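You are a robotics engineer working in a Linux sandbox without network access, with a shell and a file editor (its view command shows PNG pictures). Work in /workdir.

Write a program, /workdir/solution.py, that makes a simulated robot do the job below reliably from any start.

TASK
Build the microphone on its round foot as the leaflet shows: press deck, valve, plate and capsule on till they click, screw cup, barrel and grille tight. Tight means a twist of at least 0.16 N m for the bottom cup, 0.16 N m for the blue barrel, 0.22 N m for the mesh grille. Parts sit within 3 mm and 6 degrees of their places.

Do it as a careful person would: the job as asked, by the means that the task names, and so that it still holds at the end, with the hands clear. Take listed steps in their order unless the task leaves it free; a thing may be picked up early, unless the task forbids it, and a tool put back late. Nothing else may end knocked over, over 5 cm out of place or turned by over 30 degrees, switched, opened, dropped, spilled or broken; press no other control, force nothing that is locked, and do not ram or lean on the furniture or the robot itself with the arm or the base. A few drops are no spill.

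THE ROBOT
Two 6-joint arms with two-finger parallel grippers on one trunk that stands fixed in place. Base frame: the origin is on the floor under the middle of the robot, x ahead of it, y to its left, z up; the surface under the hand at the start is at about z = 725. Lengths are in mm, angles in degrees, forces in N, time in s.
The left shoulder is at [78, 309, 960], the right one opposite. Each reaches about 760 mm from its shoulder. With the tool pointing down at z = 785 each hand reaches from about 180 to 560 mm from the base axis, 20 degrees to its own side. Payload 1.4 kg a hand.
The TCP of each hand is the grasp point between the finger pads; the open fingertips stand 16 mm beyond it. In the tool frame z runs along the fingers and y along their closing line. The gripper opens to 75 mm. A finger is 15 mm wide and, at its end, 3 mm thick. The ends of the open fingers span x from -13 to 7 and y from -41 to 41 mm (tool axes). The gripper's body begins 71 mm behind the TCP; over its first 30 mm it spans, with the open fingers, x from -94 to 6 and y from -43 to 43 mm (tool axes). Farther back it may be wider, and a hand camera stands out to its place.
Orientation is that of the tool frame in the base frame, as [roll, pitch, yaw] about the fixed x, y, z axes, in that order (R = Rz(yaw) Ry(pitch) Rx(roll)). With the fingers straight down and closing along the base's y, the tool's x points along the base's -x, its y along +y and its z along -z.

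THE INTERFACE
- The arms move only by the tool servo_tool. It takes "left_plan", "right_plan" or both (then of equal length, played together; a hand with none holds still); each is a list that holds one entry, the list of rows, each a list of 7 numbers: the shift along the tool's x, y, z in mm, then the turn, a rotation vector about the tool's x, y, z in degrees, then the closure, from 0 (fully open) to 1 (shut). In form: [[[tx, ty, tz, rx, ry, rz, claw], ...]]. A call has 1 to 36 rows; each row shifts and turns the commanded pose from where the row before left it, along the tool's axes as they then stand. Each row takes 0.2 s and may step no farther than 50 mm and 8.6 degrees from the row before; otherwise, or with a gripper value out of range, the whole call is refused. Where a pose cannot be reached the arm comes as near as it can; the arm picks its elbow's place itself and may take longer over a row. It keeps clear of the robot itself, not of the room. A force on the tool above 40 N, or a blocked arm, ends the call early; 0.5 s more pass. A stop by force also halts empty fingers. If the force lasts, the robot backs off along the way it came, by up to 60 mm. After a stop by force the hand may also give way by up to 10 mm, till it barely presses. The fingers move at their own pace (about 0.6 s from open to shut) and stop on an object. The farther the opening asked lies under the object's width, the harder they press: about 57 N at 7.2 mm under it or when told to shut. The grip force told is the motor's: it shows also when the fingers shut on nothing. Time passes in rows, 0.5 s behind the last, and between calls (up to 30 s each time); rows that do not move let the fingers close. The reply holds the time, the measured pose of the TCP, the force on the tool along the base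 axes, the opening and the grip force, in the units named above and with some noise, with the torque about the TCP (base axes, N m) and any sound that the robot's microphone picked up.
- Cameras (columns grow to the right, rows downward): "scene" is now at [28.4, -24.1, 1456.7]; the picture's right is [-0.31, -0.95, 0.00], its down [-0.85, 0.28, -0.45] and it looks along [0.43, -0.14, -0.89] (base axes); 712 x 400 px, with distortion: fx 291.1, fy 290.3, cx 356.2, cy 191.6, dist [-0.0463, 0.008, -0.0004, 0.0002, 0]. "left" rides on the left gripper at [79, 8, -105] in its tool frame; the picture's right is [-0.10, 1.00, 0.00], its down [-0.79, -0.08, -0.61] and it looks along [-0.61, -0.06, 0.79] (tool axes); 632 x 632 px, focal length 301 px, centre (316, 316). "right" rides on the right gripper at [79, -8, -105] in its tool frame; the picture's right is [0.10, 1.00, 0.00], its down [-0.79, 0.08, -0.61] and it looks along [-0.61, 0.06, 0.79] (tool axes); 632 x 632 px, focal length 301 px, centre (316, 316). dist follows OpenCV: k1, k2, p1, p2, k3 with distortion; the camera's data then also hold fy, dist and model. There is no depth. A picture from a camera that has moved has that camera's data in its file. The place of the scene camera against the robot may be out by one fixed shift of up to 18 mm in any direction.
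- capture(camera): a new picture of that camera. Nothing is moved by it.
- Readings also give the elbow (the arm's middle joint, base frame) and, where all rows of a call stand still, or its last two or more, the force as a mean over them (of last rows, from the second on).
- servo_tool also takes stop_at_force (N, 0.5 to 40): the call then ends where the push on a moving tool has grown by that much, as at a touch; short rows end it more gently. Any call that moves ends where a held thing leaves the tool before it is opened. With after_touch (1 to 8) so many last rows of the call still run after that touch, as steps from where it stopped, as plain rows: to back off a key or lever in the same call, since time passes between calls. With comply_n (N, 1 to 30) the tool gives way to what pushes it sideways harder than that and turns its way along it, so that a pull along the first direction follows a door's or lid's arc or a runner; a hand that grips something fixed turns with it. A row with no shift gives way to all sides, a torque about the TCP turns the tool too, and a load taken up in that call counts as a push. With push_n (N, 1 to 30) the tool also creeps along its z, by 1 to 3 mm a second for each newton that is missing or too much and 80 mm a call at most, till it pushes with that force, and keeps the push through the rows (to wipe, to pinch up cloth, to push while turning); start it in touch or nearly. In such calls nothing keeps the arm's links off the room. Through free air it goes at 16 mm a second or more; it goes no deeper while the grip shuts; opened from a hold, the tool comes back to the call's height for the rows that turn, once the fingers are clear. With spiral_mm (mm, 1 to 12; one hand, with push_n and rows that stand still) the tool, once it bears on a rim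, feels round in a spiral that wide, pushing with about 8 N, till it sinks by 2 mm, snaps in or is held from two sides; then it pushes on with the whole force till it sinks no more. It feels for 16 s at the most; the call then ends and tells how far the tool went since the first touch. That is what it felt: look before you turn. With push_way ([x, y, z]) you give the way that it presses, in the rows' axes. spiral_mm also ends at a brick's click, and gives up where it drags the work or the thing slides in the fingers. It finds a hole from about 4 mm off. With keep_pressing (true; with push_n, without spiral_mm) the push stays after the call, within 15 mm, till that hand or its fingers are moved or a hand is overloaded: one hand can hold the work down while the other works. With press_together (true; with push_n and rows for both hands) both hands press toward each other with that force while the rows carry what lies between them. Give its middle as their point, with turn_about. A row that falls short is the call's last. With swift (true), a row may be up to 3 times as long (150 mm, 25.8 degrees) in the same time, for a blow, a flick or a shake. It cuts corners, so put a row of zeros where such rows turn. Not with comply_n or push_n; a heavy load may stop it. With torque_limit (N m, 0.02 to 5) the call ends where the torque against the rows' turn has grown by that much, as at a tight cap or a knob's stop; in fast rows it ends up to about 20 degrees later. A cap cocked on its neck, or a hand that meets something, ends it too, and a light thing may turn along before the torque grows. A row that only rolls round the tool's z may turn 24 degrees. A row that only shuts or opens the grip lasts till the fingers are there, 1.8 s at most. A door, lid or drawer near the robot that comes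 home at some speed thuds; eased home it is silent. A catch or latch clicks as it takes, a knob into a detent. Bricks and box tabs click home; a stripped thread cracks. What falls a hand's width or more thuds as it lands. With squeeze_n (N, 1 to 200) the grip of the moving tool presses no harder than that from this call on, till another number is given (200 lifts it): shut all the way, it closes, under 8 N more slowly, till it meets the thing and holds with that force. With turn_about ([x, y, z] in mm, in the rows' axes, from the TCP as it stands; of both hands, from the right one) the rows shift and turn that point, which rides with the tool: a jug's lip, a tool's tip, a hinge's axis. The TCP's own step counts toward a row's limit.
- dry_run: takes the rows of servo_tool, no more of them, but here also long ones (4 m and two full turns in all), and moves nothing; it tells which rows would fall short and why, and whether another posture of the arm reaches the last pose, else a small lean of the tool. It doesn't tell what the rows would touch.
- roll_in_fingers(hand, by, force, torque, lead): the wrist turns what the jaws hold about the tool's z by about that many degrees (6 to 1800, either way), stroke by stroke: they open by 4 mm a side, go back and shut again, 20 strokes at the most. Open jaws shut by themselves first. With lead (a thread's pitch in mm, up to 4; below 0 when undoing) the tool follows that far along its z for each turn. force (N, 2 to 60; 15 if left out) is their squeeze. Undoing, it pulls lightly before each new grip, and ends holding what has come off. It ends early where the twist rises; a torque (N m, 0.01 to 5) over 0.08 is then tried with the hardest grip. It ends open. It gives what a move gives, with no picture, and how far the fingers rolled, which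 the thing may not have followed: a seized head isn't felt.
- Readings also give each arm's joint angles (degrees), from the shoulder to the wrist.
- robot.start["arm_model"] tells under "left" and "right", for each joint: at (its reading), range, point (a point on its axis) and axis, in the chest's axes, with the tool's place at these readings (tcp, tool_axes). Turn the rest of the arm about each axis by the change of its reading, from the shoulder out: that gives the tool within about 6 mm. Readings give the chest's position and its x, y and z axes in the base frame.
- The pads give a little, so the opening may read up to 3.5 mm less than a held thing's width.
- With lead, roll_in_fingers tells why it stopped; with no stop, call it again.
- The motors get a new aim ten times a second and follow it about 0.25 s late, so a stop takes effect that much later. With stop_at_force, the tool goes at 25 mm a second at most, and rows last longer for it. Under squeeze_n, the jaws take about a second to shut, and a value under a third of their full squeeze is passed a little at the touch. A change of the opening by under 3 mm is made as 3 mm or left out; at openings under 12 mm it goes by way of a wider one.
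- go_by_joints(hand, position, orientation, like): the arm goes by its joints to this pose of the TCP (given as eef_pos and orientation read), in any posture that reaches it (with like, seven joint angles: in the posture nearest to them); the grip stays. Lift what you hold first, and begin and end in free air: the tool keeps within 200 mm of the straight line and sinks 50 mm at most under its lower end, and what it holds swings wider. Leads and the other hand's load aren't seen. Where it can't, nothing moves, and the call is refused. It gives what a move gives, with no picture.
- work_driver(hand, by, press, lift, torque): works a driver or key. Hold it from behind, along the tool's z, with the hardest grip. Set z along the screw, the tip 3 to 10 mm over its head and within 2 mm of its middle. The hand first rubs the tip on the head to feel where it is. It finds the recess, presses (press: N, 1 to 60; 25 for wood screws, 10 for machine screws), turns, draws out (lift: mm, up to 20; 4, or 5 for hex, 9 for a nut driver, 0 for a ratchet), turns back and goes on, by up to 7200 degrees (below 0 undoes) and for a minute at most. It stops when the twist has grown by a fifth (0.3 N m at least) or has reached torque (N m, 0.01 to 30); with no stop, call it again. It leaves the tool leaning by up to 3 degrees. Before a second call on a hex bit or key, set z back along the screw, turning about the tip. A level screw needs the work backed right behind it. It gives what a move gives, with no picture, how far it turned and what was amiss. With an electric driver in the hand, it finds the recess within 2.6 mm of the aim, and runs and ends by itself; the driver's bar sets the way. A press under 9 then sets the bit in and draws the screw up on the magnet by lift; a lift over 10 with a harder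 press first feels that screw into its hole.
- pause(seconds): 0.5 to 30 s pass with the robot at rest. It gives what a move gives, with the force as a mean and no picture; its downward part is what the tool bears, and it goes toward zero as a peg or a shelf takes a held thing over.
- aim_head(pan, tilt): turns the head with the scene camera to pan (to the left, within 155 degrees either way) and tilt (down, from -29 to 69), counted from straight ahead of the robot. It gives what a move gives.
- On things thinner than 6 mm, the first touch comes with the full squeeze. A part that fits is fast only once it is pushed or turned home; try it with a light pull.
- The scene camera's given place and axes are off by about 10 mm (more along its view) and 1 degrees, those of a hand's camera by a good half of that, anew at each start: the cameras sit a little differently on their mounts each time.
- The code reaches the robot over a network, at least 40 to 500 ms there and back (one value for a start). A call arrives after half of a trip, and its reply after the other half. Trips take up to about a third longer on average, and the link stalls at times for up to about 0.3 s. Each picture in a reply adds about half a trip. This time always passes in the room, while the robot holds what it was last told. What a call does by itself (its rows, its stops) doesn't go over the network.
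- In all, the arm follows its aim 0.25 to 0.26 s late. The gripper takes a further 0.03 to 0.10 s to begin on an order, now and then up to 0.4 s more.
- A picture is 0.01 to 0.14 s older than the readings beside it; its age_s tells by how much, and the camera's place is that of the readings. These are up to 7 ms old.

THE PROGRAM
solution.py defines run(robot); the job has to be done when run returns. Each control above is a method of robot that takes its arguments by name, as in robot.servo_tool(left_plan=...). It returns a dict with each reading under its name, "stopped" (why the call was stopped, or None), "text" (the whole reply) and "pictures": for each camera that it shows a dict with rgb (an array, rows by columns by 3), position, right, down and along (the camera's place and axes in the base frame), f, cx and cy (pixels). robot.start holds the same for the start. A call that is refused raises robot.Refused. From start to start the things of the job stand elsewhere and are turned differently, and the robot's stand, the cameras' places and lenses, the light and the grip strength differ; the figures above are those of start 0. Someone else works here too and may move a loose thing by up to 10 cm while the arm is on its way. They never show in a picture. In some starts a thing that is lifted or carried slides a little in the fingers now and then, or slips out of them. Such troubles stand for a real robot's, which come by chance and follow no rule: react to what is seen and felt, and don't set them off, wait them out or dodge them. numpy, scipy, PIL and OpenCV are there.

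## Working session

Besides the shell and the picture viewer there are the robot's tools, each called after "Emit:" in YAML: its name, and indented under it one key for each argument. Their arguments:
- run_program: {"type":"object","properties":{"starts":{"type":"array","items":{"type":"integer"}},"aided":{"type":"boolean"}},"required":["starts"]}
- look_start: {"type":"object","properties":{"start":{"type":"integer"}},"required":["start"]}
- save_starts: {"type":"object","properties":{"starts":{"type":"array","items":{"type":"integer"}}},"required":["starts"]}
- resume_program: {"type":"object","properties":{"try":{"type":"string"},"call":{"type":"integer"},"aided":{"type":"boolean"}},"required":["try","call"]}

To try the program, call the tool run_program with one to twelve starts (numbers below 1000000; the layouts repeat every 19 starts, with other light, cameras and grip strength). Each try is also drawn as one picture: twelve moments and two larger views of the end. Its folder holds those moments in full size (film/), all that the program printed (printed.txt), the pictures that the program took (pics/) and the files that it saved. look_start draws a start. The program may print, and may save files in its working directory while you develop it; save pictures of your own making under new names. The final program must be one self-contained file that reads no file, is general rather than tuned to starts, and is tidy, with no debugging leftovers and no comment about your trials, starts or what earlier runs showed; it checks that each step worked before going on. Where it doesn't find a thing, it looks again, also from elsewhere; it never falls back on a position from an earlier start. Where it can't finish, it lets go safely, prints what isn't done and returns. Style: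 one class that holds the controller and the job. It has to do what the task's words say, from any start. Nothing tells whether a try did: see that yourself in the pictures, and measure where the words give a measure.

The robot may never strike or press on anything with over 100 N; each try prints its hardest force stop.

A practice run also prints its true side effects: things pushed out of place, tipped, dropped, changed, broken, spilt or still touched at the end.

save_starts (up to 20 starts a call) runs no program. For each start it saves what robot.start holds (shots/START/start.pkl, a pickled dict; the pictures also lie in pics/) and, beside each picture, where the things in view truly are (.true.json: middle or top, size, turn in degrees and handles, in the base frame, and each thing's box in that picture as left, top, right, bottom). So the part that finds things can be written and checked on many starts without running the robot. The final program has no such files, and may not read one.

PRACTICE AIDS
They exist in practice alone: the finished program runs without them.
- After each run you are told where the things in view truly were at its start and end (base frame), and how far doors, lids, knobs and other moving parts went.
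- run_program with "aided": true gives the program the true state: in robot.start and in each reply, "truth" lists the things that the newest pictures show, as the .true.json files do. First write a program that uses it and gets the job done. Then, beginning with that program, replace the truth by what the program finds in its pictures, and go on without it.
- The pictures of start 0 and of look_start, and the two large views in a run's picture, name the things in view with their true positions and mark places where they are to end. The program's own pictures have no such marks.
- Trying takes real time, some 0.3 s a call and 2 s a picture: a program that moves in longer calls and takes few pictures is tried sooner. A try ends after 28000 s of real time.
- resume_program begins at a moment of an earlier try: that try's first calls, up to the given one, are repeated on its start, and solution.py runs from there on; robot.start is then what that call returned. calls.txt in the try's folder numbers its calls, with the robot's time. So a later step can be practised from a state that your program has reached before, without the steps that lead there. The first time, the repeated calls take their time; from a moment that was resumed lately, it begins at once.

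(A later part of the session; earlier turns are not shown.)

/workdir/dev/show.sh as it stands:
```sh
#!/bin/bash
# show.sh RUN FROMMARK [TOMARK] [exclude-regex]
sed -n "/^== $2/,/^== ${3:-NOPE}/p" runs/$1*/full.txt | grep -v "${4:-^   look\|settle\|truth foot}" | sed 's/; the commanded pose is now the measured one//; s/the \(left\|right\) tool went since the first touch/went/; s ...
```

```bash
cd /workdir; W=130 dev/show.sh 020_start50 card_done ring_done "look\|grip\|settle" | sed 's/ F \[.*\] \[/ [/' 
```

```text
== card_done call 335 t 659.4
 plan barrel 2.2s left rank 0 slant -68 steep 22 open 69 cost 23 -> up 230,340
 ! 354 servo_tool 701.9 {'the left forearm leant on something, up to 5 N': ''}
 plan barrel 0.9s left rank 0 slant 0 steep 0 open 61 cost 24 fit
 ! 359 servo_tool 713.3 {'row5': 'the force on the tool passed its limit at 40 N (the readings are from after the stop)'}
 SLIDE barrel [4.7 1.35 1.17] [-1.71 2.69 -0. ]
 truth barrel [233.0, 345.0, 834.0] yaw -69.0 tilt 2 [779.0, 889.0] {} | est [229.66 340.43 833.9 ] tilt 2.7
== barrel_held call 368 t 726.9
 watch right True 0.3s dist 269 slope 2 bearing 82 q [ 1.08 4.38 63.32 2.63 63.52 -54.46]
 rel dipped barrel [-3.2 -5.2 38.06] tilt [0.7 0.95] t 756.8 [-0.03, -0.14, 0.01] w 46.2
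 rel dipped barrel [-2.61 -6.58 38.39] tilt [0.52 1.33] t 766.5 [-0.05, -0.2, 0.04] w 46.2
 SLIDE barrel [-0.08 1.19 -0.52] [-0.16 -1.91 0.04]
 rel dipped barrel [-2.3 -6.43 38.15] tilt [0.08 1.2 ] t 777.3 [-0.04, -0.22, 0.01] w 46.2
 SLIDE barrel [-0.56 -0.17 0.11] [ 0.39 -2.18 0.05]
 rel dipped barrel [-1.35 -3.42 38.37] tilt [0.09 0.69] t 789.4 [-0.03, -0.18, 0.0] w 46.2
 rel dipped barrel [-0.91 -5.56 38.33] tilt [-0.04 0.79] t 800.8 [-0.07, -0.22, 0.0] w 46.2
 SLIDE barrel [-0.08 1.5 -0.53] [-0.36 -1.81 -0.01]
 rel dipped barrel [-2.2 -2.27 21.56] tilt [0.57 1.38] t 813.4 [0.01, -0.01, 0.03] w 46.2
 rel entered barrel [-1.45 0.51 15.43] tilt [0.58 0.06] t 815.3 [-0.01, 0.03, -0.03] w 46.2
== barrel_in call 427 t 815.3
 rel pre-wiggle barrel [-0.81 0.44 3.35] tilt [ 0.54 -0.28] t 818.4 [0.4, 0.07, -0.08] w 46.2
 rel wiggled barrel [-0.87 0.31 3.11] tilt [ 0.55 -0.27] t 822.8 [0.23, 0.02, -0.04] w 46.2
 rel stroke 148 lag 1.6 barrel [ 0.98 -0.21 1.79] tilt [ 0.22 -0.57] t 829.4 [-0.3, 0.12, 0.09] w 46.2
 truth barrel [286.0, -24.0, 841.0] yaw -165.0 tilt 0 [787.0, 895.0] {} | est [284.43 -28.23 839.24] tilt 0.9
 truth foot [286.0, -24.0, 749.0] yaw 30.0 tilt 0 [725.0, 774.0] {} | est [284.38 -29.92 749.32] tilt 0.3
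 rel stroke 149 lag 1.2 barrel [0.57 0.99 1.48] tilt [-0.07 -0.41] t 848.0 [-0.21, 0.18, 0.11] w 45.8
 truth barrel [286.0, -24.0, 840.0] yaw 46.0 tilt 0 [786.0, 894.0] {} | est [283.25 -29.2 838.94] tilt 0.5
 truth foot [286.0, -24.0, 749.0] yaw 30.0 tilt 0 [725.0, 774.0] {} | est [284.38 -29.92 749.32] tilt 0.3
 rel stroke 149 lag 1.5 barrel [0.13 0.81 1.62] tilt [ 0.13 -0.33] t 865.5 [-0.25, 0.16, 0.06] w 46.0
 truth barrel [286.0, -24.0, 840.0] yaw -103.0 tilt 0 [786.0, 894.0] {} | est [283.41 -29.44 839.08] tilt 0.7
 truth foot [286.0, -24.0, 749.0] yaw 30.0 tilt 0 [725.0, 774.0] {} | est [284.38 -29.92 749.32] tilt 0.3
 rel stroke 149 lag 1.1 barrel [ 0.62 1.54 -0.8 ] tilt [ 0.04 -0.35] t 886.0 [-0.02, 0.19, 0.04] w 46.2
 truth barrel [286.0, -24.0, 839.0] yaw 108.0 tilt 0 [785.0, 893.0] {} | est [282.64 -29.28 836.66] tilt 0.7
 truth foot [286.0, -24.0, 749.0] yaw 30.0 tilt 0 [725.0, 774.0] {} | est [284.38 -29.92 749.32] tilt 0.3
 rel stroke 149 lag 0.7 barrel [ 0.29 1.6 -1.4 ] tilt [ 0.14 -0.43] t 906.0 [-0.04, 0.23, 0.1] w 45.8
 truth barrel [286.0, -24.0, 838.0] yaw -41.0 tilt 0 [784.0, 893.0] {} | est [282.71 -29.51 836.06] tilt 0.8
 truth foot [286.0, -24.0, 749.0] yaw 30.0 tilt 0 [725.0, 774.0] {} | est [284.38 -29.92 749.32] tilt 0.3
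 rel stroke 149 lag 1.3 barrel [ 0.41 1.7 -2.02] tilt [ 0.05 -0.37] t 926.3 [-0.36, 0.08, 0.04] w 46.0
 truth barrel [286.0, -24.0, 838.0] yaw 168.0 tilt 0 [784.0, 892.0] {} | est [282.55 -29.56 835.43] tilt 0.7
 truth foot [286.0, -24.0, 749.0] yaw 30.0 tilt 0 [725.0, 774.0] {} | est [284.38 -29.92 749.32] tilt 0.3
 rel stroke 149 lag 1.3 barrel [ 0.33 0.84 -2.27] tilt [ 0.07 -0.4 ] t 946.3 [-0.38, 0.11, 0.09] w 46.2
 truth barrel [286.0, -24.0, 837.0] yaw 19.0 tilt 0 [783.0, 891.0] {} | est [283.42 -29.36 835.19] tilt 0.7
 truth foot [286.0, -24.0, 749.0] yaw 30.0 tilt 0 [725.0, 774.0] {} | est [284.38 -29.92 749.32] tilt 0.3
 ! 487 servo_tool 961.5 {'row8': 'the torque grew by the amount asked'}
 rel stroke 39 lag 0.0 barrel [ 1.28 -0.57 -0.89] tilt [0.51 0.23] t 961.5 [0.02, 0.03, -0.01] w 45.8
 truth barrel [286.0, -24.0, 837.0] yaw -17.0 tilt 0 [783.0, 891.0] {} | est [282.39 -30.43 836.57] tilt 0.6
 truth foot [286.0, -24.0, 749.0] yaw 30.0 tilt 0 [725.0, 774.0] {} | est [284.38 -29.92 749.32] tilt 0.3
 ! 494 servo_tool 971.0 {'row4': 'the torque grew by the amount asked'}
 rel stroke 2 lag 0.0 barrel [ 0.79 -1.55 -0.08] tilt [0.49 0.49] t 971.0 [0.39, 0.29, -0.15] w 45.8
 truth barrel [286.0, -24.0, 837.0] yaw -17.0 tilt 0 [783.0, 891.0] {} | est [282.74 -30.68 837.39] tilt 0.0
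 truth foot [286.0, -24.0, 749.0] yaw 30.0 tilt 0 [725.0, 774.0] {} | est [284.38 -29.92 749.32] tilt 0.3
 rel left barrel [ 0.13 -1.17 -0.39] tilt [0.71 0.93] t 975.5
 truth barrel [286.0, -24.0, 837.0] yaw -17.0 tilt 0 [783.0, 891.0] {} | est [283.46 -30.2 837.06] tilt 0.5
 truth foot [286.0, -24.0, 749.0] yaw 30.0 tilt 0 [725.0, 774.0] {} | est [284.26 -29.82 749.31] tilt 0.3
== barrel_left call 500 t 975.5
== barrel_done call 500 t 975.5
 plan plate 0.7s right rank 0 slant 0 steep 0 open 61 cost 18 fit
 truth plate [483.0, -162.0, 797.0] yaw -177.0 tilt 1 [785.0, 809.0] {} | est [ 482.61 -168.02 797.76] tilt 1.2
== plate_held call 513 t 1000.6
 watch left True 0.3s dist 204 slope 11 bearing -77 q [-15.96 40.3 34.86 24.6 -72.57 -34.13]
 rel dipped plate [-0.05 -0.27 0.74] tilt [3.06 0.37] t 1024.6 [0.09, -0.08, -0.01] w 37.2
 rel entered plate [ 0.69 -0.37 0.02] tilt [0.99 0.09] t 1026.4 [0.02, 0.01, 0.03] w 37.2
== plate_in call 526 t 1026.4
 rel pre-wiggle plate [ 0.56 -0.48 -0.52] tilt [1.34 0.16] t 1030.1 [0.14, -0.03, 0.01] w 37.2
 rel wiggled plate [ 0.39 -0.37 -0.68] tilt [1.93 0.21] t 1034.5 [0.14, -0.07, 0.07] w 37.2
 rel lean 10 plate [ 0.65 -0.31 -1.34] tilt [2.42 0.27] t 1035.7 [0.15, -0.09, 0.03] w 37.2
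 rel lean 14 plate [ 0.61 -0.28 -1.71] tilt [3.09 0.37] t 1036.7 [0.15, -0.14, 0.01] w 37.2
 rel lean 18 plate [ 0.43 -0.29 -2.2 ] tilt [4.06 0.5 ] t 1037.7 [0.19, -0.15, 0.05] w 37.2
 rel lean 22 plate [-0.02 -0.37 -4.36] tilt [4.84 0.6 ] t 1038.9 [0.19, -0.14, 0.05] w 37.2
 rel lean 26 plate [-1.27 -0.57 -7.12] tilt [5.81 0.74] t 1040.0 [0.15, -0.14, 0.09] w 37.2
 rel lean 30 plate [-1.36 -0.57 -7.66] tilt [6.4 0.82] t 1041.0 [0.21, -0.17, 0.04] w 37.2
 ! 536 servo_tool 1042.3 {'row1': 'the arm was blocked'}
 rel lean 34 plate [-0.02 -0.29 -1.29] tilt [6.25 0.78] t 1042.3 [0.04, -0.11, 0.0] w 37.2
 rel left plate [-0.49 -0.33 1.53] tilt [ 1.66 -0.08] t 1046.7
 truth plate [286.0, -24.0, 898.0] yaw -145.0 tilt 0 [886.0, 909.0] {} | est [282.92 -30.36 898.82] tilt 1.7
 truth foot [286.0, -24.0, 749.0] yaw 30.0 tilt 0 [725.0, 774.0] {} | est [283.71 -30.39 749.31] tilt 0.2
== plate_left call 541 t 1046.7
Trouble: the plate isn't home.
TROUBLE 541 RuntimeError("the plate isn't home") confirm:1689 < confirm:1971 < mount:1711 < persist:1830
== trouble541 call 541 t 1046.7
 rel lean 10 plate [ 0.74 0.67 -0.07] tilt [ 1.14 -0.86] t 1070.8 [-0.04, 0.06, -0.05] w 37.2
 rel lean 14 plate [ 0.34 1.7 -0.77] tilt [ 1.13 -1.16] t 1071.8 [-0.07, 0.02, -0.03] w 37.2
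 rel lean 18 plate [ 0.33 2.69 -1.88] tilt [ 1.04 -1.38] t 1072.8 [0.04, 0.12, -0.06] w 37.2
 ! 555 servo_tool 1073.8 {'heard': 'snap'}
 rel lean 22 plate [ 0.41 4.2 -4.51] tilt [ 1.02 -1.81] t 1073.8 [-0.1, 0.03, -0.01] w 37.2
 rel left plate [0.28 0.03 0.15] tilt [ 0.71 -1.37] t 1078.6
 truth plate [286.0, -24.0, 897.0] yaw -145.0 tilt 0 [885.0, 908.0] {} | est [283.52 -29.74 897.4 ] tilt 1.2
 truth foot [286.0, -24.0, 749.0] yaw 30.0 tilt 0 [725.0, 774.0] {} | est [283.77 -30.25 749.31] tilt 0.2
== plate_left call 560 t 1078.6
== plate_done call 560 t 1078.6
 plan capsule 0.2s right rank 0 slant -82 steep 41 open 52 cost 33 fit
 truth capsule [416.0, 36.0, 795.0] yaw -96.0 tilt 122 [776.0, 814.0] {} | est [414.38 30.4 795.13] tilt 122.1
== capsule_held call 574 t 1109.4
 watch left True 0.3s dist 163 slope 29 bearing -11 q [ -63.47 -25.39 66.45 -9.28 35.04 -102.96]
 rel dipped capsule [-0.42 0.41 6.46] tilt [ 0.52 -0.06] t 1133.8 [-0.01, 0.0, 0.01] w 28.5
 rel entered capsule [0.54 0.39 1.83] tilt [-0.15 0.03] t 1135.9 [-0.01, -0.01, 0.0] w 28.5
== capsule_in call 585 t 1135.9
 rel pre-wiggle capsule [0. 0.32 0.88] tilt [0.42 0.47] t 1139.1 [-0.01, -0.01, -0.01] w 28.5
 rel wiggled capsule [0.29 0.28 0.22] tilt [0.67 0.65] t 1143.6 [0.0, -0.07, -0.02] w 28.5
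 rel left capsule [0.06 0.44 1.95] tilt [0.23 0.19] t 1148.8
 truth capsule [286.0, -24.0, 922.0] yaw -158.0 tilt 0 [902.0, 942.0] {} | est [283.62 -29.8 922.28] tilt 0.4
 truth foot [286.0, -24.0, 749.0] yaw 30.0 tilt 0 [725.0, 774.0] {} | est [284.39 -29.54 749.3 ] tilt 0.2
 rel lean 10 capsule [0.55 0.69 0.71] tilt [-0.03 0.13] t 1169.6 [-0.05, 0.0, 0.01] w 28.5
 rel lean 14 capsule [0.74 1.46 0.16] tilt [-0.04 -0.08] t 1170.7 [-0.04, 0.01, 0.01] w 28.5
 ! 604 servo_tool 1171.8 {'heard': 'snap'}
 rel lean 18 capsule [ 1.29 1.93 -1.52] tilt [-0.11 -0.18] t 1171.8 [0.0, 0.04, 0.04] w 28.5
 rel lean 22 capsule [ 2.63 2.7 -3.88] tilt [-0.49 -0.39] t 1172.8 [-0.03, 0.08, -0.01] w 28.5
 rel left capsule [ 0.05 0.34 -0.71] tilt [-0.21 0.13] t 1177.6
 truth capsule [286.0, -24.0, 920.0] yaw -158.0 tilt 0 [900.0, 940.0] {} | est [283.82 -29.67 919.57] tilt 0.3
 truth foot [286.0, -24.0, 749.0] yaw 30.0 tilt 0 [725.0, 774.0] {} | est [284.48 -29.66 749.3 ] tilt 0.2
== capsule_left call 610 t 1177.6
== capsule_done call 610 t 1177.6
 plan ring 0.5s right rank 1 slant 22 steep 23 open 72 cost 34 fit
 truth ring [608.0, -289.0, 795.0] yaw -108.0 tilt 0 [791.0, 800.0] {} | est [ 610. -294.78 797.44] tilt 0.6
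== ring_held call 623 t 1202.9
 watch left True 0.3s dist 162 slope 1 bearing -77 q [-19.69 27.08 47.09 -37.2 -64.22 -53.2 ]
 rel dipped ring [-0.02 0.19 25.19] tilt [-0.61 -0.2 ] t 1232.2 [-0.04, 0.02, -0.02] w 48.8
 rel entered ring [ 1.43 0.61 19.04] tilt [-0.15 -0.03] t 1234.3 [-0.02, 0.02, 0.03] w 48.8
== ring_in call 640 t 1234.3
 rel pre-wiggle ring [ 0.65 0.48 -0.66] tilt [-0.02 0.02] t 1237.6 [0.04, 0.05, 0.0] w 48.8
 rel wiggled ring [ 0.68 0.49 -0.76] tilt [-0.02 0.02] t 1242.0 [0.12, 0.04, 0.02] w 48.8
 rel pre-wiggle ring [ 0.65 0.49 -0.96] tilt [-0.04 0.02] t 1244.8 [0.1, 0.11, 0.0] w 48.8
 rel wiggled ring [ 0.69 0.5 -1.01] tilt [-0.05 0.01] t 1249.2 [0.06, 0.15, -0.01] w 48.8
 rel left ring [ 0.92 0.25 -0.14] tilt [0.39 0.29] t 1253.5
 truth ring [285.0, -24.0, 878.0] yaw -61.0 tilt 0 [873.0, 882.0] {} | est [282.9 -30.59 878.15] tilt 0.4
 truth foot [286.0, -24.0, 749.0] yaw 30.0 tilt 0 [725.0, 774.0] {} | est [284.2 -30.21 749.28] tilt 0.2
== ring_left call 651 t 1253.5
== ring_done call 651 t 1253.5
```

```bash
cd /workdir; wc -l src/*; cat src/a_geo.py src/b_solid.py src/c_parts.py
```

```text
  211 src/a_geo.py
  111 src/b_solid.py
  125 src/c_parts.py
  144 src/d_vision.py
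   95 src/e_search.py
  245 src/m_est.py
  118 src/m_find.py
  204 src/n_move.py
  120 src/o_plan.py
  339 src/p_hand.py
  147 src/r_job.py
    4 src/z_run.py
 1863 total
"""Builds the valve microphone on its round foot, as the leaflet shows.

The hand cameras find the parts by fitting edge models of them. The same fits feed a Kalman filter
that learns how far the arms and cameras truly are from their readings. Grasps and paths are
searched against the same models. Lengths are in mm, angles in degrees, forces in N.
"""
from contextlib import suppress
from functools import lru_cache
from types import SimpleNamespace as Record

import cv2
import numpy as np
from scipy.spatial import ConvexHull
from scipy.spatial.transform import Rotation

HANDS = ("left", "right")
OTHER = {"left": "right", "right": "left"}
UP = np.array([0.0, 0.0, 1.0])
DOWN = np.diag([-1.0, 1.0, -1.0])
RAD = np.pi / 180
TABLE_Z = 725.0


# ---------------------------------------------------------------- geometry

def length(v):
    return np.linalg.norm(v, axis=-1)


def unit(v):
    return v / (length(v)[..., None] + 1e-12)


def skew(v):
    return np.array([[0, -v[2], v[1]], [v[2], 0, -v[0]], [-v[1], v[0], 0]])


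def turn(axis, degrees):
    K = skew(np.eye(3)["xyz".index(axis)] if isinstance(axis, str) else unit(axis))
    angle = np.asarray(degrees, float)[..., None, None] * RAD
    return np.eye(3) + np.sin(angle) * K + (1 - np.cos(angle)) * (K @ K)


def frame(R=np.eye(3), p=(0, 0, 0)):
    T = np.zeros(np.broadcast_shapes(np.shape(R)[:-2], np.shape(p)[:-1]) + (4, 4))
    T[..., :3, :3], T[..., :3, 3], T[..., 3, 3] = R, p, 1
    return T


def rise(height):
    return frame(p=np.multiply.outer(height, UP))


def spin(degrees):
    return frame(turn("z", degrees))


def inv(T):
    back = np.swapaxes(T[..., :3, :3], -1, -2)
    return frame(back, -(back @ T[..., :3, 3:])[..., 0])


def apply(T, points):
    if np.ndim(points) == 1:
        return T[..., :3, :3] @ points + T[..., :3, 3]
    return points @ np.swapaxes(T[..., :3, :3], -1, -2) + T[..., None, :3, 3]


def nudge(x):
    """The pose change given by a shift and a rotation vector."""
    return frame(cv2.Rodrigues(np.array(x[3:6], float))[0], x[:3])


def gap(T0, T1):
    """The shift and rotation vector, in base axes, that lead from T0 to T1."""
    return np.r_[T1[:3, 3] - T0[:3, 3], Rotation.from_matrix(T1[:3, :3] @ T0[:3, :3].T).as_rotvec()]


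def blend(T0, T1, share):
    d = np.multiply.outer(share, gap(T0, T1))
    return frame(Rotation.from_rotvec(d[..., 3:]).as_matrix() @ T0[:3, :3], T0[:3, 3] + d[..., :3])


def adjoint(T):
    """Takes a small motion given in the frame T to the outer frame."""
    R = T[:3, :3]
    return np.block([[R, skew(T[:3, 3]) @ R], [np.zeros((3, 3)), R]])


def lean(a, b=UP):
    return np.degrees(np.arccos(np.clip((unit(a) * unit(b)).sum(-1), -1, 1)))


def swing(a, b):
    """The smallest rotation that takes direction a to direction b."""
    return turn(np.cross(a, b) + [1e-9, 0, 0], lean(a, b))


def heading(v):
    return np.degrees(np.arctan2(v[..., 1], v[..., 0]))


def spread(shift, angle):
    """A pose covariance from the standard deviations of its shifts and angles."""
    return np.diag(np.r_[np.broadcast_to(shift, 3), np.broadcast_to(angle, 3) * RAD] ** 2)


# ---------------------------------------------------------------- the arms

SHOULDERS = {"left": np.array([60.0, 300, 960]), "right": np.array([60.0, -300, 960])}
LINKS = np.array([(0, 0, 0), (20, 0, 0), (0, 0, 264), (245, 0, 60), (74, 0, 0), (0, 0, 0)], float)
AXES = "zyyyzx"
FLANGE = frame(turn("y", 90), (166.3, 0, -44))
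LIMITS = np.array([(-140, -88, -60, -88, -88, -118), (140, 118, 85, 88, 88, 118)], float)
BACKLASH = np.array([0.17, 0.06, 0.02, 0.04, 0.07, 0.05])
FRICTION = np.array([0.36, 0.88, 0.78, 0.5, 0.52, 0.5]) + BACKLASH
SAG = np.array([0, 0.04, 0.06, 0.35, 0.35, 0])
JERKINESS = np.array([0.9, 1.2, 1.8, 0, 0, 0])
STIFFNESS = np.array([80, 80, 80, 10, 10, 10]) * 1000 * RAD
DRIFT = spread(0.5, 0.12)
MOUNTS = {"left": nudge(np.r_[79, 8, -105, np.radians([-28.43, -31.37, 91.83])]),
          "right": nudge(np.r_[79, -8, -105, np.radians([-30.58, -27.78, 81.13])])}


def link_frames(hand, q):
    """The frames of the six links and of the tool."""
    frames = [frame(p=SHOULDERS[hand])]
    for i, axis in enumerate(AXES):
        frames.append(frames[-1] @ frame(turn(axis, q[..., i]), LINKS[i]))
    return frames[1:] + [frames[-1] @ FLANGE]


def forward(hand, q):
    return link_frames(hand, q)[-1]


def inverse(hand, T, reach=1):
    """The joint angles for a tool pose; NaN where it is out of reach."""
    W = T @ inv(FLANGE)
    wrist = W[..., :3, 3] - SHOULDERS[hand]
    R = turn("z", -heading(wrist)) @ W[..., :3, :3]
    pitch = np.arctan2(-R[..., 2, 0], R[..., 0, 0])
    out = length(wrist[..., :2]) - LINKS[1, 0] - LINKS[4, 0] * np.cos(pitch)
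    up = wrist[..., 2] + LINKS[4, 0] * np.sin(pitch)
    upper, fore = length(LINKS[2:4])
    bend = (out ** 2 + up ** 2 - upper ** 2 - fore ** 2) / (2 * upper * fore)
    bend = np.arccos(np.where(np.abs(bend) < reach, np.clip(bend, -1, 1), np.nan))
    shoulder = np.arctan2(out, up) - np.arctan2(fore * np.sin(bend), upper + fore * np.cos(bend))
    elbow = bend - np.arctan2(LINKS[3, 0], LINKS[3, 2])
    return np.degrees(np.stack([heading(wrist) * RAD, shoulder, elbow, pitch - shoulder - elbow,
                                np.arcsin(np.clip(R[..., 1, 0], -1, 1)),
                                np.arctan2(-R[..., 1, 2], R[..., 1, 1])], -1))


def twists(hand, q):
    """The tool's motion about the base origin for one radian of each joint, joint by joint."""
    frames = link_frames(hand, q)
    axes = np.stack([T[..., :3, "xyz".index(a)] for T, a in zip(frames, AXES)], -2)
    points = np.stack([T[..., :3, 3] for T in frames[:6]], -2)
    return np.concatenate([np.cross(points, axes), axes], -1)


def joint_torques(hand, q, point, force):
    """The torques, in N mm, with which the joints exert a force at a point given in tool axes."""
    moment = np.cross(apply(forward(hand, q), np.asarray(point, float)), force)
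    wrench = np.concatenate(np.broadcast_arrays(force, moment), -1)
    return (twists(hand, q) @ wrench[..., None])[..., 0]


def sag_levers(hand, q):
    """The lever of the hand's own weight about each joint, in units of 100 mm."""
    return joint_torques(hand, q, (-35, 0, -90), -UP) / 100


def joint_room(q):
    """How many degrees the joints are from their nearest limit."""
    return np.nan_to_num(np.minimum(q - LIMITS[0], LIMITS[1] - q).min(-1), nan=-90)


def tool_pose(hand, point, yaw=0, tilt=0):
    """A tool pose that is yawed from the line to the shoulder, then tilted forward from straight down."""
    away = heading(np.asarray(point, float) - SHOULDERS[hand])
    return frame(turn("z", away + yaw) @ turn("y", -np.asarray(tilt)) @ DOWN, point)


def fill(corners, step):
    """Postures along straight joint moves between the corners."""
    pieces = [np.linspace(a, b, int(np.abs(b - a).max() / step) + 2)[1:] for a, b in zip(corners, corners[1:])]
    return np.vstack([corners[0], *pieces])


def paced(hand, path, step):
    """One posture of a path for each row: about a step apart, with a soft start and stop."""
    moves = length(np.diff(forward(hand, path)[:, :3, 3], axis=0))
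    turns = np.diff(path, axis=0) @ [[1, 0, 0], [0, 1, 0], [0, 1, 0], [0, 1, 0], [0, 0, 1], [-1, 0, 0]]
    effort = np.maximum(np.maximum(moves / step, length(turns) / 7.5), np.abs(np.diff(path, axis=0)).max(1) / 9)
    gone = np.cumsum(np.r_[0, effort + 1e-6])
    speeds = np.r_[0.5, np.ones(int(gone[-1])), 0.5, 0.2]
    return np.c_[[np.interp(np.cumsum(speeds) / speeds.sum() * gone[-1], gone, joint) for joint in path.T]].T


REST = {hand: inverse(hand, tool_pose(hand, (300, SHOULDERS[hand][1] * 1.25, 960), tilt=5)) for hand in HANDS}
ARMS_APART = 35
WORK_ROOM = 105
HEADROOM = 15
STROKE = 150
PITCH = 1.5
FOOT_WEIGHT = 13
PECKS = [(0, 0, 0)] * 3 + [(1.5, 0, 0), (-1.5, 0, 0), (0, 1.5, 0), (0, -1.5, 0)]
SURVEY = [(280, 320), (480, 280), (550, 200), (420, 140), (310, 190), (260, 240)]


# ---------------------------------------------------------------- solid models

CELL = 0.25


def lathe(profile, pose=np.eye(4), clear=False, shows=True):
    """A turned body. Its profile lists radius, height and how well a crease there shows."""
    corners = np.array([(*v, 1)[:3] for v in profile], float)
    steps = np.roll(corners[:, :2], -1, 0) - corners[:, :2]
    normals = unit(steps[:, ::-1] * [1, -1])
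    rings, sides = [], []
    for k, corner in enumerate(corners):
        if corner[0] > 0:
            n = int(np.clip(corner[0] * 4, 12, 140))
            angles = (np.arange(n) + 0.37 * k) * 2 * np.pi / n
            rings.append(np.c_[angles, np.tile([*corner, *normals[k - 1], *normals[k]], (n, 1))])
        if normals[k, 0] > 0.05:
            n = max(1, int(length(steps[k]) / 1.6))
            along = np.outer((np.arange(n) + 0.5) / n, steps[k])
            sides.append(np.c_[corner[:2] + along, np.tile(normals[k], (n, 1))])
    radius, low, high = corners[:, 0].max(), corners[:, 1].min(), corners[:, 1].max()
    inside = np.zeros((int((high - low + 16) / CELL), int((radius + 8) / CELL)), np.uint8)
    polygon = np.round((corners[:, :2] - [0, low - 8]) / CELL * 16 - 8).astype(np.int32)
    cv2.fillPoly(inside, [polygon], 1, shift=4)
    field = (cv2.distanceTransform(1 - inside, cv2.DIST_L2, 5) - cv2.distanceTransform(inside, cv2.DIST_L2, 5))
    return Record(planes=None, pose=pose, back=inv(pose), rings=np.vstack(rings), sides=np.vstack(sides),
                  field=(field + inside) * CELL, low=low - 8, clear=clear, shows=shows,
                  middle=apply(pose, UP * (low + high) / 2), radius=np.hypot(radius, (high - low) / 2))


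def convex(corners, crease=1.0, shows=True, step=1.6):
    """The convex body spanned by the corners. One that doesn't show only hides what lies behind it."""
    corners = np.array(corners, float)
    hull = ConvexHull(corners)
    edges = []
    for i, j in ((i, j) for i, near in enumerate(hull.neighbors) for j in near if i < j):
        a, b = corners[np.intersect1d(hull.simplices[i], hull.simplices[j])]
        angle, n = lean(hull.equations[i, :3], hull.equations[j, :3]), max(1, int(length(b - a) / step))
        if angle > 0.5:
            points = a + np.outer((np.arange(n) + 0.5) / n, b - a)
            edges.append(np.c_[points, np.tile([*unit(b - a), i, j, crease * (angle > 30)], (n, 1))])
    middle = (corners.min(0) + corners.max(0)) / 2
    return Record(planes=hull.equations, edges=np.vstack(edges), clear=False, shows=shows,
                  middle=middle, radius=length(corners - middle).max())


def box(xs, ys, zs, **options):
    return convex([(x, y, z) for x in xs for y in ys for z in zs], **options)


def body_distance(body, points):
    """The distance of points from a body, below zero inside it."""
    if body.planes is not None:
        return (points @ body.planes[:, :3].T + body.planes[:, 3]).max(-1)
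    local = points @ body.back[:3, :3].T + body.back[:3, 3]
    row, column = (local[..., 2] - body.low) / CELL, np.hypot(local[..., 0], local[..., 1]) / CELL
    i, j = np.clip(row, 0, len(body.field) - 1), np.minimum(column, body.field.shape[1] - 1)
    return body.field[i.astype(int), j.astype(int)] + np.hypot(row - i, column - j) * CELL


def body_edges(body, eye):
    """The points, directions and weights of the creases and contours that a body turns to the eye."""
    if body.planes is not None:
        facing = body.planes[:, :3] @ eye + body.planes[:, 3] > 0
        first, second = facing[body.edges[:, 6:8].astype(int)].T
        return body.edges[:, :3], body.edges[:, 3:6], np.where(first != second, 1, first * body.edges[:, 8])
    x, y, height = apply(body.back, eye)
    angle, r, z, crease, r0, z0, r1, z1 = body.rings.T
    c, s = np.cos(angle), np.sin(angle)
    out = x * c + y * s - r
    first, second = r0 * out + z0 * (height - z) > 0, r1 * out + z1 * (height - z) > 0
    edges = [np.c_[r * c, r * s, z, -s, c, 0 * s, np.where(first != second, 1, first * crease)]]
    r, z, nr, nz = body.sides.T
    grazing = (nr * r + nz * (z - height)) / (nr * np.hypot(x, y) + 1e-9)
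    for side in (-1, 1):
        angle = np.arctan2(y, x) + side * np.arccos(np.clip(grazing, -1, 1))
        c, s = np.cos(angle), np.sin(angle)
        edges.append(np.c_[r * c, r * s, z, -nz * c, -nz * s, nr, np.abs(grazing) < 1])
    edges = np.vstack(edges)
    return apply(body.pose, edges[:, :3]), edges[:, 3:6] @ body.pose[:3, :3].T, edges[:, 6]


def hidden(shape, points, eye, margin=-0.15):
    """Which points the bodies of a shape, flat ones grown by a margin, hide from the eye."""
    rays, result = unit(eye - points), np.zeros(len(points), bool)
    for body in shape:
        nearest = ((body.middle - points) * rays).sum(1)
        chord = body.radius ** 2 - ((points + nearest[:, None] * rays - body.middle) ** 2).sum(1)
        k = np.flatnonzero((chord > 0) & (nearest > -body.radius) & ~result)
        if body.clear or not len(k):
            continue
        if body.planes is not None:
            slope = rays[k] @ body.planes[:, :3].T + 1e-9
            meet = -(points[k] @ body.planes[:, :3].T + body.planes[:, 3] - margin) / slope
            leave = np.minimum(np.where(slope > 0, meet, np.inf).min(1), length(eye - points[k]))
            result[k] = np.where(slope < 0, meet, 0).max(1).clip(0) < leave
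        else:
            enter, leave = (nearest[k] - np.sqrt(chord[k])).clip(0), nearest[k] + np.sqrt(chord[k])
            ahead = enter[:, None] + np.outer(leave - enter, np.linspace(0.06, 1, 40) ** 1.6)
            result[k] = body_distance(body, points[k, None] + ahead[..., None] * rays[k, None]).min(1) < -0.2
    return result


def outline(shape, eye):
    """The edges of a shape that can be seen from the eye."""
    points, directions, weights = map(np.concatenate, zip(*(body_edges(b, eye) for b in shape if b.shows)))
    k = np.flatnonzero(weights > 0)
    k = k[~hidden(shape, points[k], eye)]
    return points[k], directions[k], weights[k]


# ---------------------------------------------------------------- the things of the job

ROUND = ("foot", "cup", "transformer", "valve", "barrel", "plate", "ring", "grille", "windscreen", "stand")

SHAPES = {
    "board": [box((-150, 150), (-340, 340), (11.9, 12), crease=0, step=6),
              box((-150, 150), (-340, 340), (0, 11.9), shows=False, step=60)],
    "foot": [lathe([(0, 0), (60, 0), (62, 2, 0), (62, 7, .5), (52.3, 14.3, .3), (8, 19.7, .2), (8, 34.8, .2),
                    (12.6, 34.8), (12.6, 40.4), (4.6, 40.4, .3), (4.6, 47.5, .3), (3.5, 49), (0, 49)])],
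    "cup": [lathe([(0, 0), (16, 0), (23.5, 5.3), (23.5, 18), (19.8, 18, .5), (19.8, 27, .3), (19.3, 28),
                   (15.4, 28), (14.7, 27, .3), (14.7, 18), (0, 18)])],
    "transformer": [lathe([(0, 0), (13.2, 0), (13.9, .8, 0), (13.9, 12.1), (13.9, 18.3), (13.9, 21, .3),
                           (13, 22, .5), (0, 22)])],
    "deck": [lathe([(0, 0), (18.4, 0, 0), (19.4, 1.3), (19.4, 15.5), (0, 15.5)]),
             lathe([(5.3, 15.5, 0), (9.2, 15.5), (9.2, 22, .6), (5.5, 22)], frame(p=(0, -6.3, 0))),
             *(convex([(s * x, 10 + t * y, z) for x in (8.2, 14.2)
                       for y, z in ((1.1, 15.5), (3.4, 15.5), (3.4, 29.3), (2.9, 29.3), (1.1, 26.1))], crease=.3)
               for s in (-1, 1) for t in (-1, 1))],
    "valve": [lathe([(0, 5), (8.9, 5, .5), (8.9, 34, 0), (6.2, 37.4, 0), (1.4, 39.3, 0), (1.1, 42, 0), (0, 42)],
                    clear=True),
              lathe([(0, 10), (7.2, 10), (7.2, 11), (5.9, 11, .3), (5.9, 27.5, .3), (7.2, 27.5), (7.2, 28.4), (0, 28.4)]),
              lathe([(0, 32.5), (7.2, 32.5), (7.2, 35, 0), (5, 36.6, 0), (0, 37.3)]),
              lathe([(0, 0), (5, 0), (5, 10), (0, 10)], clear=True, shows=False)],
    "card": [box((-12.1, 12.1), (-.9, .9), (0, 60), crease=.6), box((-5, 5), (-4.1, 4.1), (17, 26.5), crease=.5)],
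    "barrel": [lathe([(21.5, 0), (23.5, 0), (23.5, 3.1), (23.5, 5.2), (23.5, 84), (23.5, 86), (23.5, 90.5),
                      (20.5, 90.5), (19.7, 108), (16.7, 108), (16.7, 100), (21.5, 88)])],
    "plate": [lathe([(0, 0), (15.1, 0), (15.1, 5.6), (19.4, 5.6), (19.4, 14.5), (2.7, 14.5), (2.7, 21.5, .5),
                     (2, 23, .5), (0, 23)])],
    "capsule": [lathe([(3.4, 0), (8.8, 0), (8.8, 10.6), (3.4, 10.6)]),
                lathe([(0, -5), (14.9, -5), (14.9, 5), (0, 5)], frame(turn("x", 90), (0, 0, 25)))],
    "ring": [lathe([(22, 0), (24.4, 0), (24.9, .6, 0), (24.9, 8.4, .3), (24.4, 9, .5), (22, 9, .5),
                    (21.3, 8.4, .3), (21.3, .6, 0)])],
    "grille": [lathe([(21.6, 0), (23.5, 0), (23.5, 12.4), (23.2, 52.4), (23.5, 56), (20.9, 59.9, 0),
                      (13.9, 64.2, 0), (6, 65.7, 0), (0, 66), (0, 12.7), (21.6, 12.7)])],
    "windscreen": [lathe([(23, 0), (30, 0), (30, 47, 0), (27.8, 53.8), (0, 53.8), (0, 45), (23, 45)])],
    "rack": [box((-16, 16), (s * 1.1, s * 9.1), (0, 12)) for s in (-1, 1)],
    "stand": [lathe([(5.3, 0), (14, 0), (14, 8), (5.3, 8)])],
}


def part(width, grips, slant, on=None, seat=(0, 0, 0), entry=0, over=0, joint="drop", squeeze=200, thread=0, twist=0.3):
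    """How a part is handled.

    grips: height on its axis and tool z of the pinch, best first. slant: the most that the tool may stand
    off its axis. seat: its place in the frame of the part that it goes on. entry, over: how far above the
    seat it first meets the work, and is clear of it. thread: how far it goes down by screwing."""
    return Record(**locals())


PARTS = {
    "foot": part(25.2, [(37.6, 3)], 50),
    "cup": part(47, [(12, 8), (13, 10.5)], 0, "foot", (0, 0, 40.4), 8.6, 9, "screw", thread=4.6),
    "transformer": part(27.8, [(17, 11), (19, 11), (12, 8)], 40, "cup", (0, 0, 18), 10, 10),
    "deck": part(38.8, [(10.5, 10.5), (11.5, 11.5)], 25, "cup", (0, 0, 28), 12, 12, "click"),
    "valve": part(17.8, [(27, 7), (25, 10), (25, 11.7)], 70, "deck", (0, -6.3, 17), 5, 13, "click", 40),
    "card": part(1.6, [(54, 8)], 20, "deck", (0, 10, 15.5), 13.8, 44),
    "barrel": part(47, [(76, 2), (66, 2), (54, 2)], 0, "cup", (0, 0, 18), 25.3, 86, "screw", thread=4.6),
    "plate": part(38.8, [(12.5, 12.5), (11.5, 11.5)], 15, "barrel", (0, 0, 102.4), 5.6, 6, "click"),
    "capsule": part(29.8, [(25, 7), (25, 11.5), (25, 13.5)], 90, "plate", (0, 0, 14.5), 8.5, 9, "click"),
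    "ring": part(49.8, [(5.5, 12), (7, 12.5), (8, 13)], 25, "barrel", (0, 0, 90.5), 26.4, 67),
    "grille": part(47, [(30, 3), (40, 3)], 0, "barrel", (0, 0, 99.5), 17.4, 58, "screw", thread=4.6, twist=0.35),
    "windscreen": part(60, [(24, 3), (34, 3)], 20, "grille", (0, 0, 21), 36, 45, "push", 15),
}

# Sections of a finger: tool z, far and near tool x, thickness.
FINGER = [(16, -5.95, 5.95, 2.76), (-11.1, -26.2, 6.2, 7.5), (-45, -47.3, 7.1, 21.1)]


@lru_cache(maxsize=64)
def gripper(width):
    """The fingers at an opening, and what else of the hand can hide things."""
    bodies = [convex([(x, side * (width / 2 + y), z) for z, far, near, thick in FINGER[k:k + 2]
                      for x, y in ((far, 0), (near, 0), (near, thick), (far, thick / 3))], crease=0)
              for side in (-1, 1) for k in (0, 1)]
    for body in bodies:
        body.edges = body.edges[(np.abs(body.edges[:, 5]) > 0.1) | (body.edges[:, 2] > 15)]
    roots = [box((-80, 10), (s * width / 2, s * (width / 2 + 26)), (-72, -44), shows=False) for s in (-1, 1)]
    return bodies + roots + [box((-94, 10), (-48, 48), (-200, -54), shows=False)]


# Balls that cover a finger (x, y from its pad, z, radius) and the rest of the hand, camera included.
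FINGER_BALLS = np.array([(x, r, z, r) for z, far, r in ((14.6, -5.5, 1.4), (9, -9, 2), (2, -14, 2.6), (-8, -20, 3.6),
                                                        (-22, -29, 6), (-38, -42, 9), (-56, -78, 12))
                         for x in np.linspace(far, 6.5 - r, 3 + (z < -50))])
HAND_BALLS = np.array([*((x, y, -86, 18) for x in (-78, -44, -10) for y in (-28, 0, 28)),
                       *((x, 0, -64, 9) for x in (-72, -48, -24, -2)),
                       (-44, 0, -120, 35), (-44, 0, -166, 42), (84, 0, -111, 21), (50, 0, -128, 9), (15, 0, -143, 9)])
ARM_BALLS = [(1, (0, 0, 130), 45), (2, (0, 0, 0), 55), (2, (80, 0, 55), 42), (2, (160, 0, 60), 40),
             (3, (0, 0, 0), 42), (3, (70, 0, 60), 42)]

# What stands around the board: the robot's own platform and mast, the leaflet, and the clutter on both sides.
SURROUNDINGS = [box((-200, 178), (-420, 420), (600, 895)), box((-60, 50), (-45, 45), (895, 1500)),
                box((745, 900), (-400, 400), (600, 1050)), box((330, 760), (350, 700), (600, 800)),
                box((330, 760), (-700, -392), (600, 756))]


def body_points(body):
    """Points spread over a body's surface."""
    if body.planes is not None:
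        return body.edges[:, :3]
    angle, r, z = body.rings[:, :3].T
    sides = apply(spin(np.arange(0, 360, 45)), np.insert(body.sides[::3, :2], 1, 0, 1))
    return apply(body.pose, np.vstack([np.c_[r * np.cos(angle), r * np.sin(angle), z], *sides]))


@lru_cache(maxsize=None)
def model_of(name):
    """A thing's shape, points on its surface and on its hull, and a ball that holds it."""
    points = np.vstack([body_points(body) for body in SHAPES[name]])
    middle = (points.min(0) + points.max(0)) / 2
    ways = unit(np.random.default_rng(0).normal(size=(150, 3)))
    skin = points[np.unique(np.round(points / 6), axis=0, return_index=True)[1]]
    return Record(shape=SHAPES[name], middle=middle, radius=length(points - middle).max(), height=points[:, 2].max(),
                  skin=skin, hull=np.r_[points[np.unique((points @ ways.T).argmax(0))], skin[::len(skin) // 60 + 1]])


def shape_distance(shape, points, limit):
    """The distances of points from a shape, as far as they are under the limit."""
    result = np.full(points.shape[:-1], float(limit))
    for body in shape:
        near = ((points - body.middle) ** 2).sum(-1) < (body.radius + limit) ** 2
        result[near] = np.minimum(result[near], body_distance(body, points[near]))
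    return result
```

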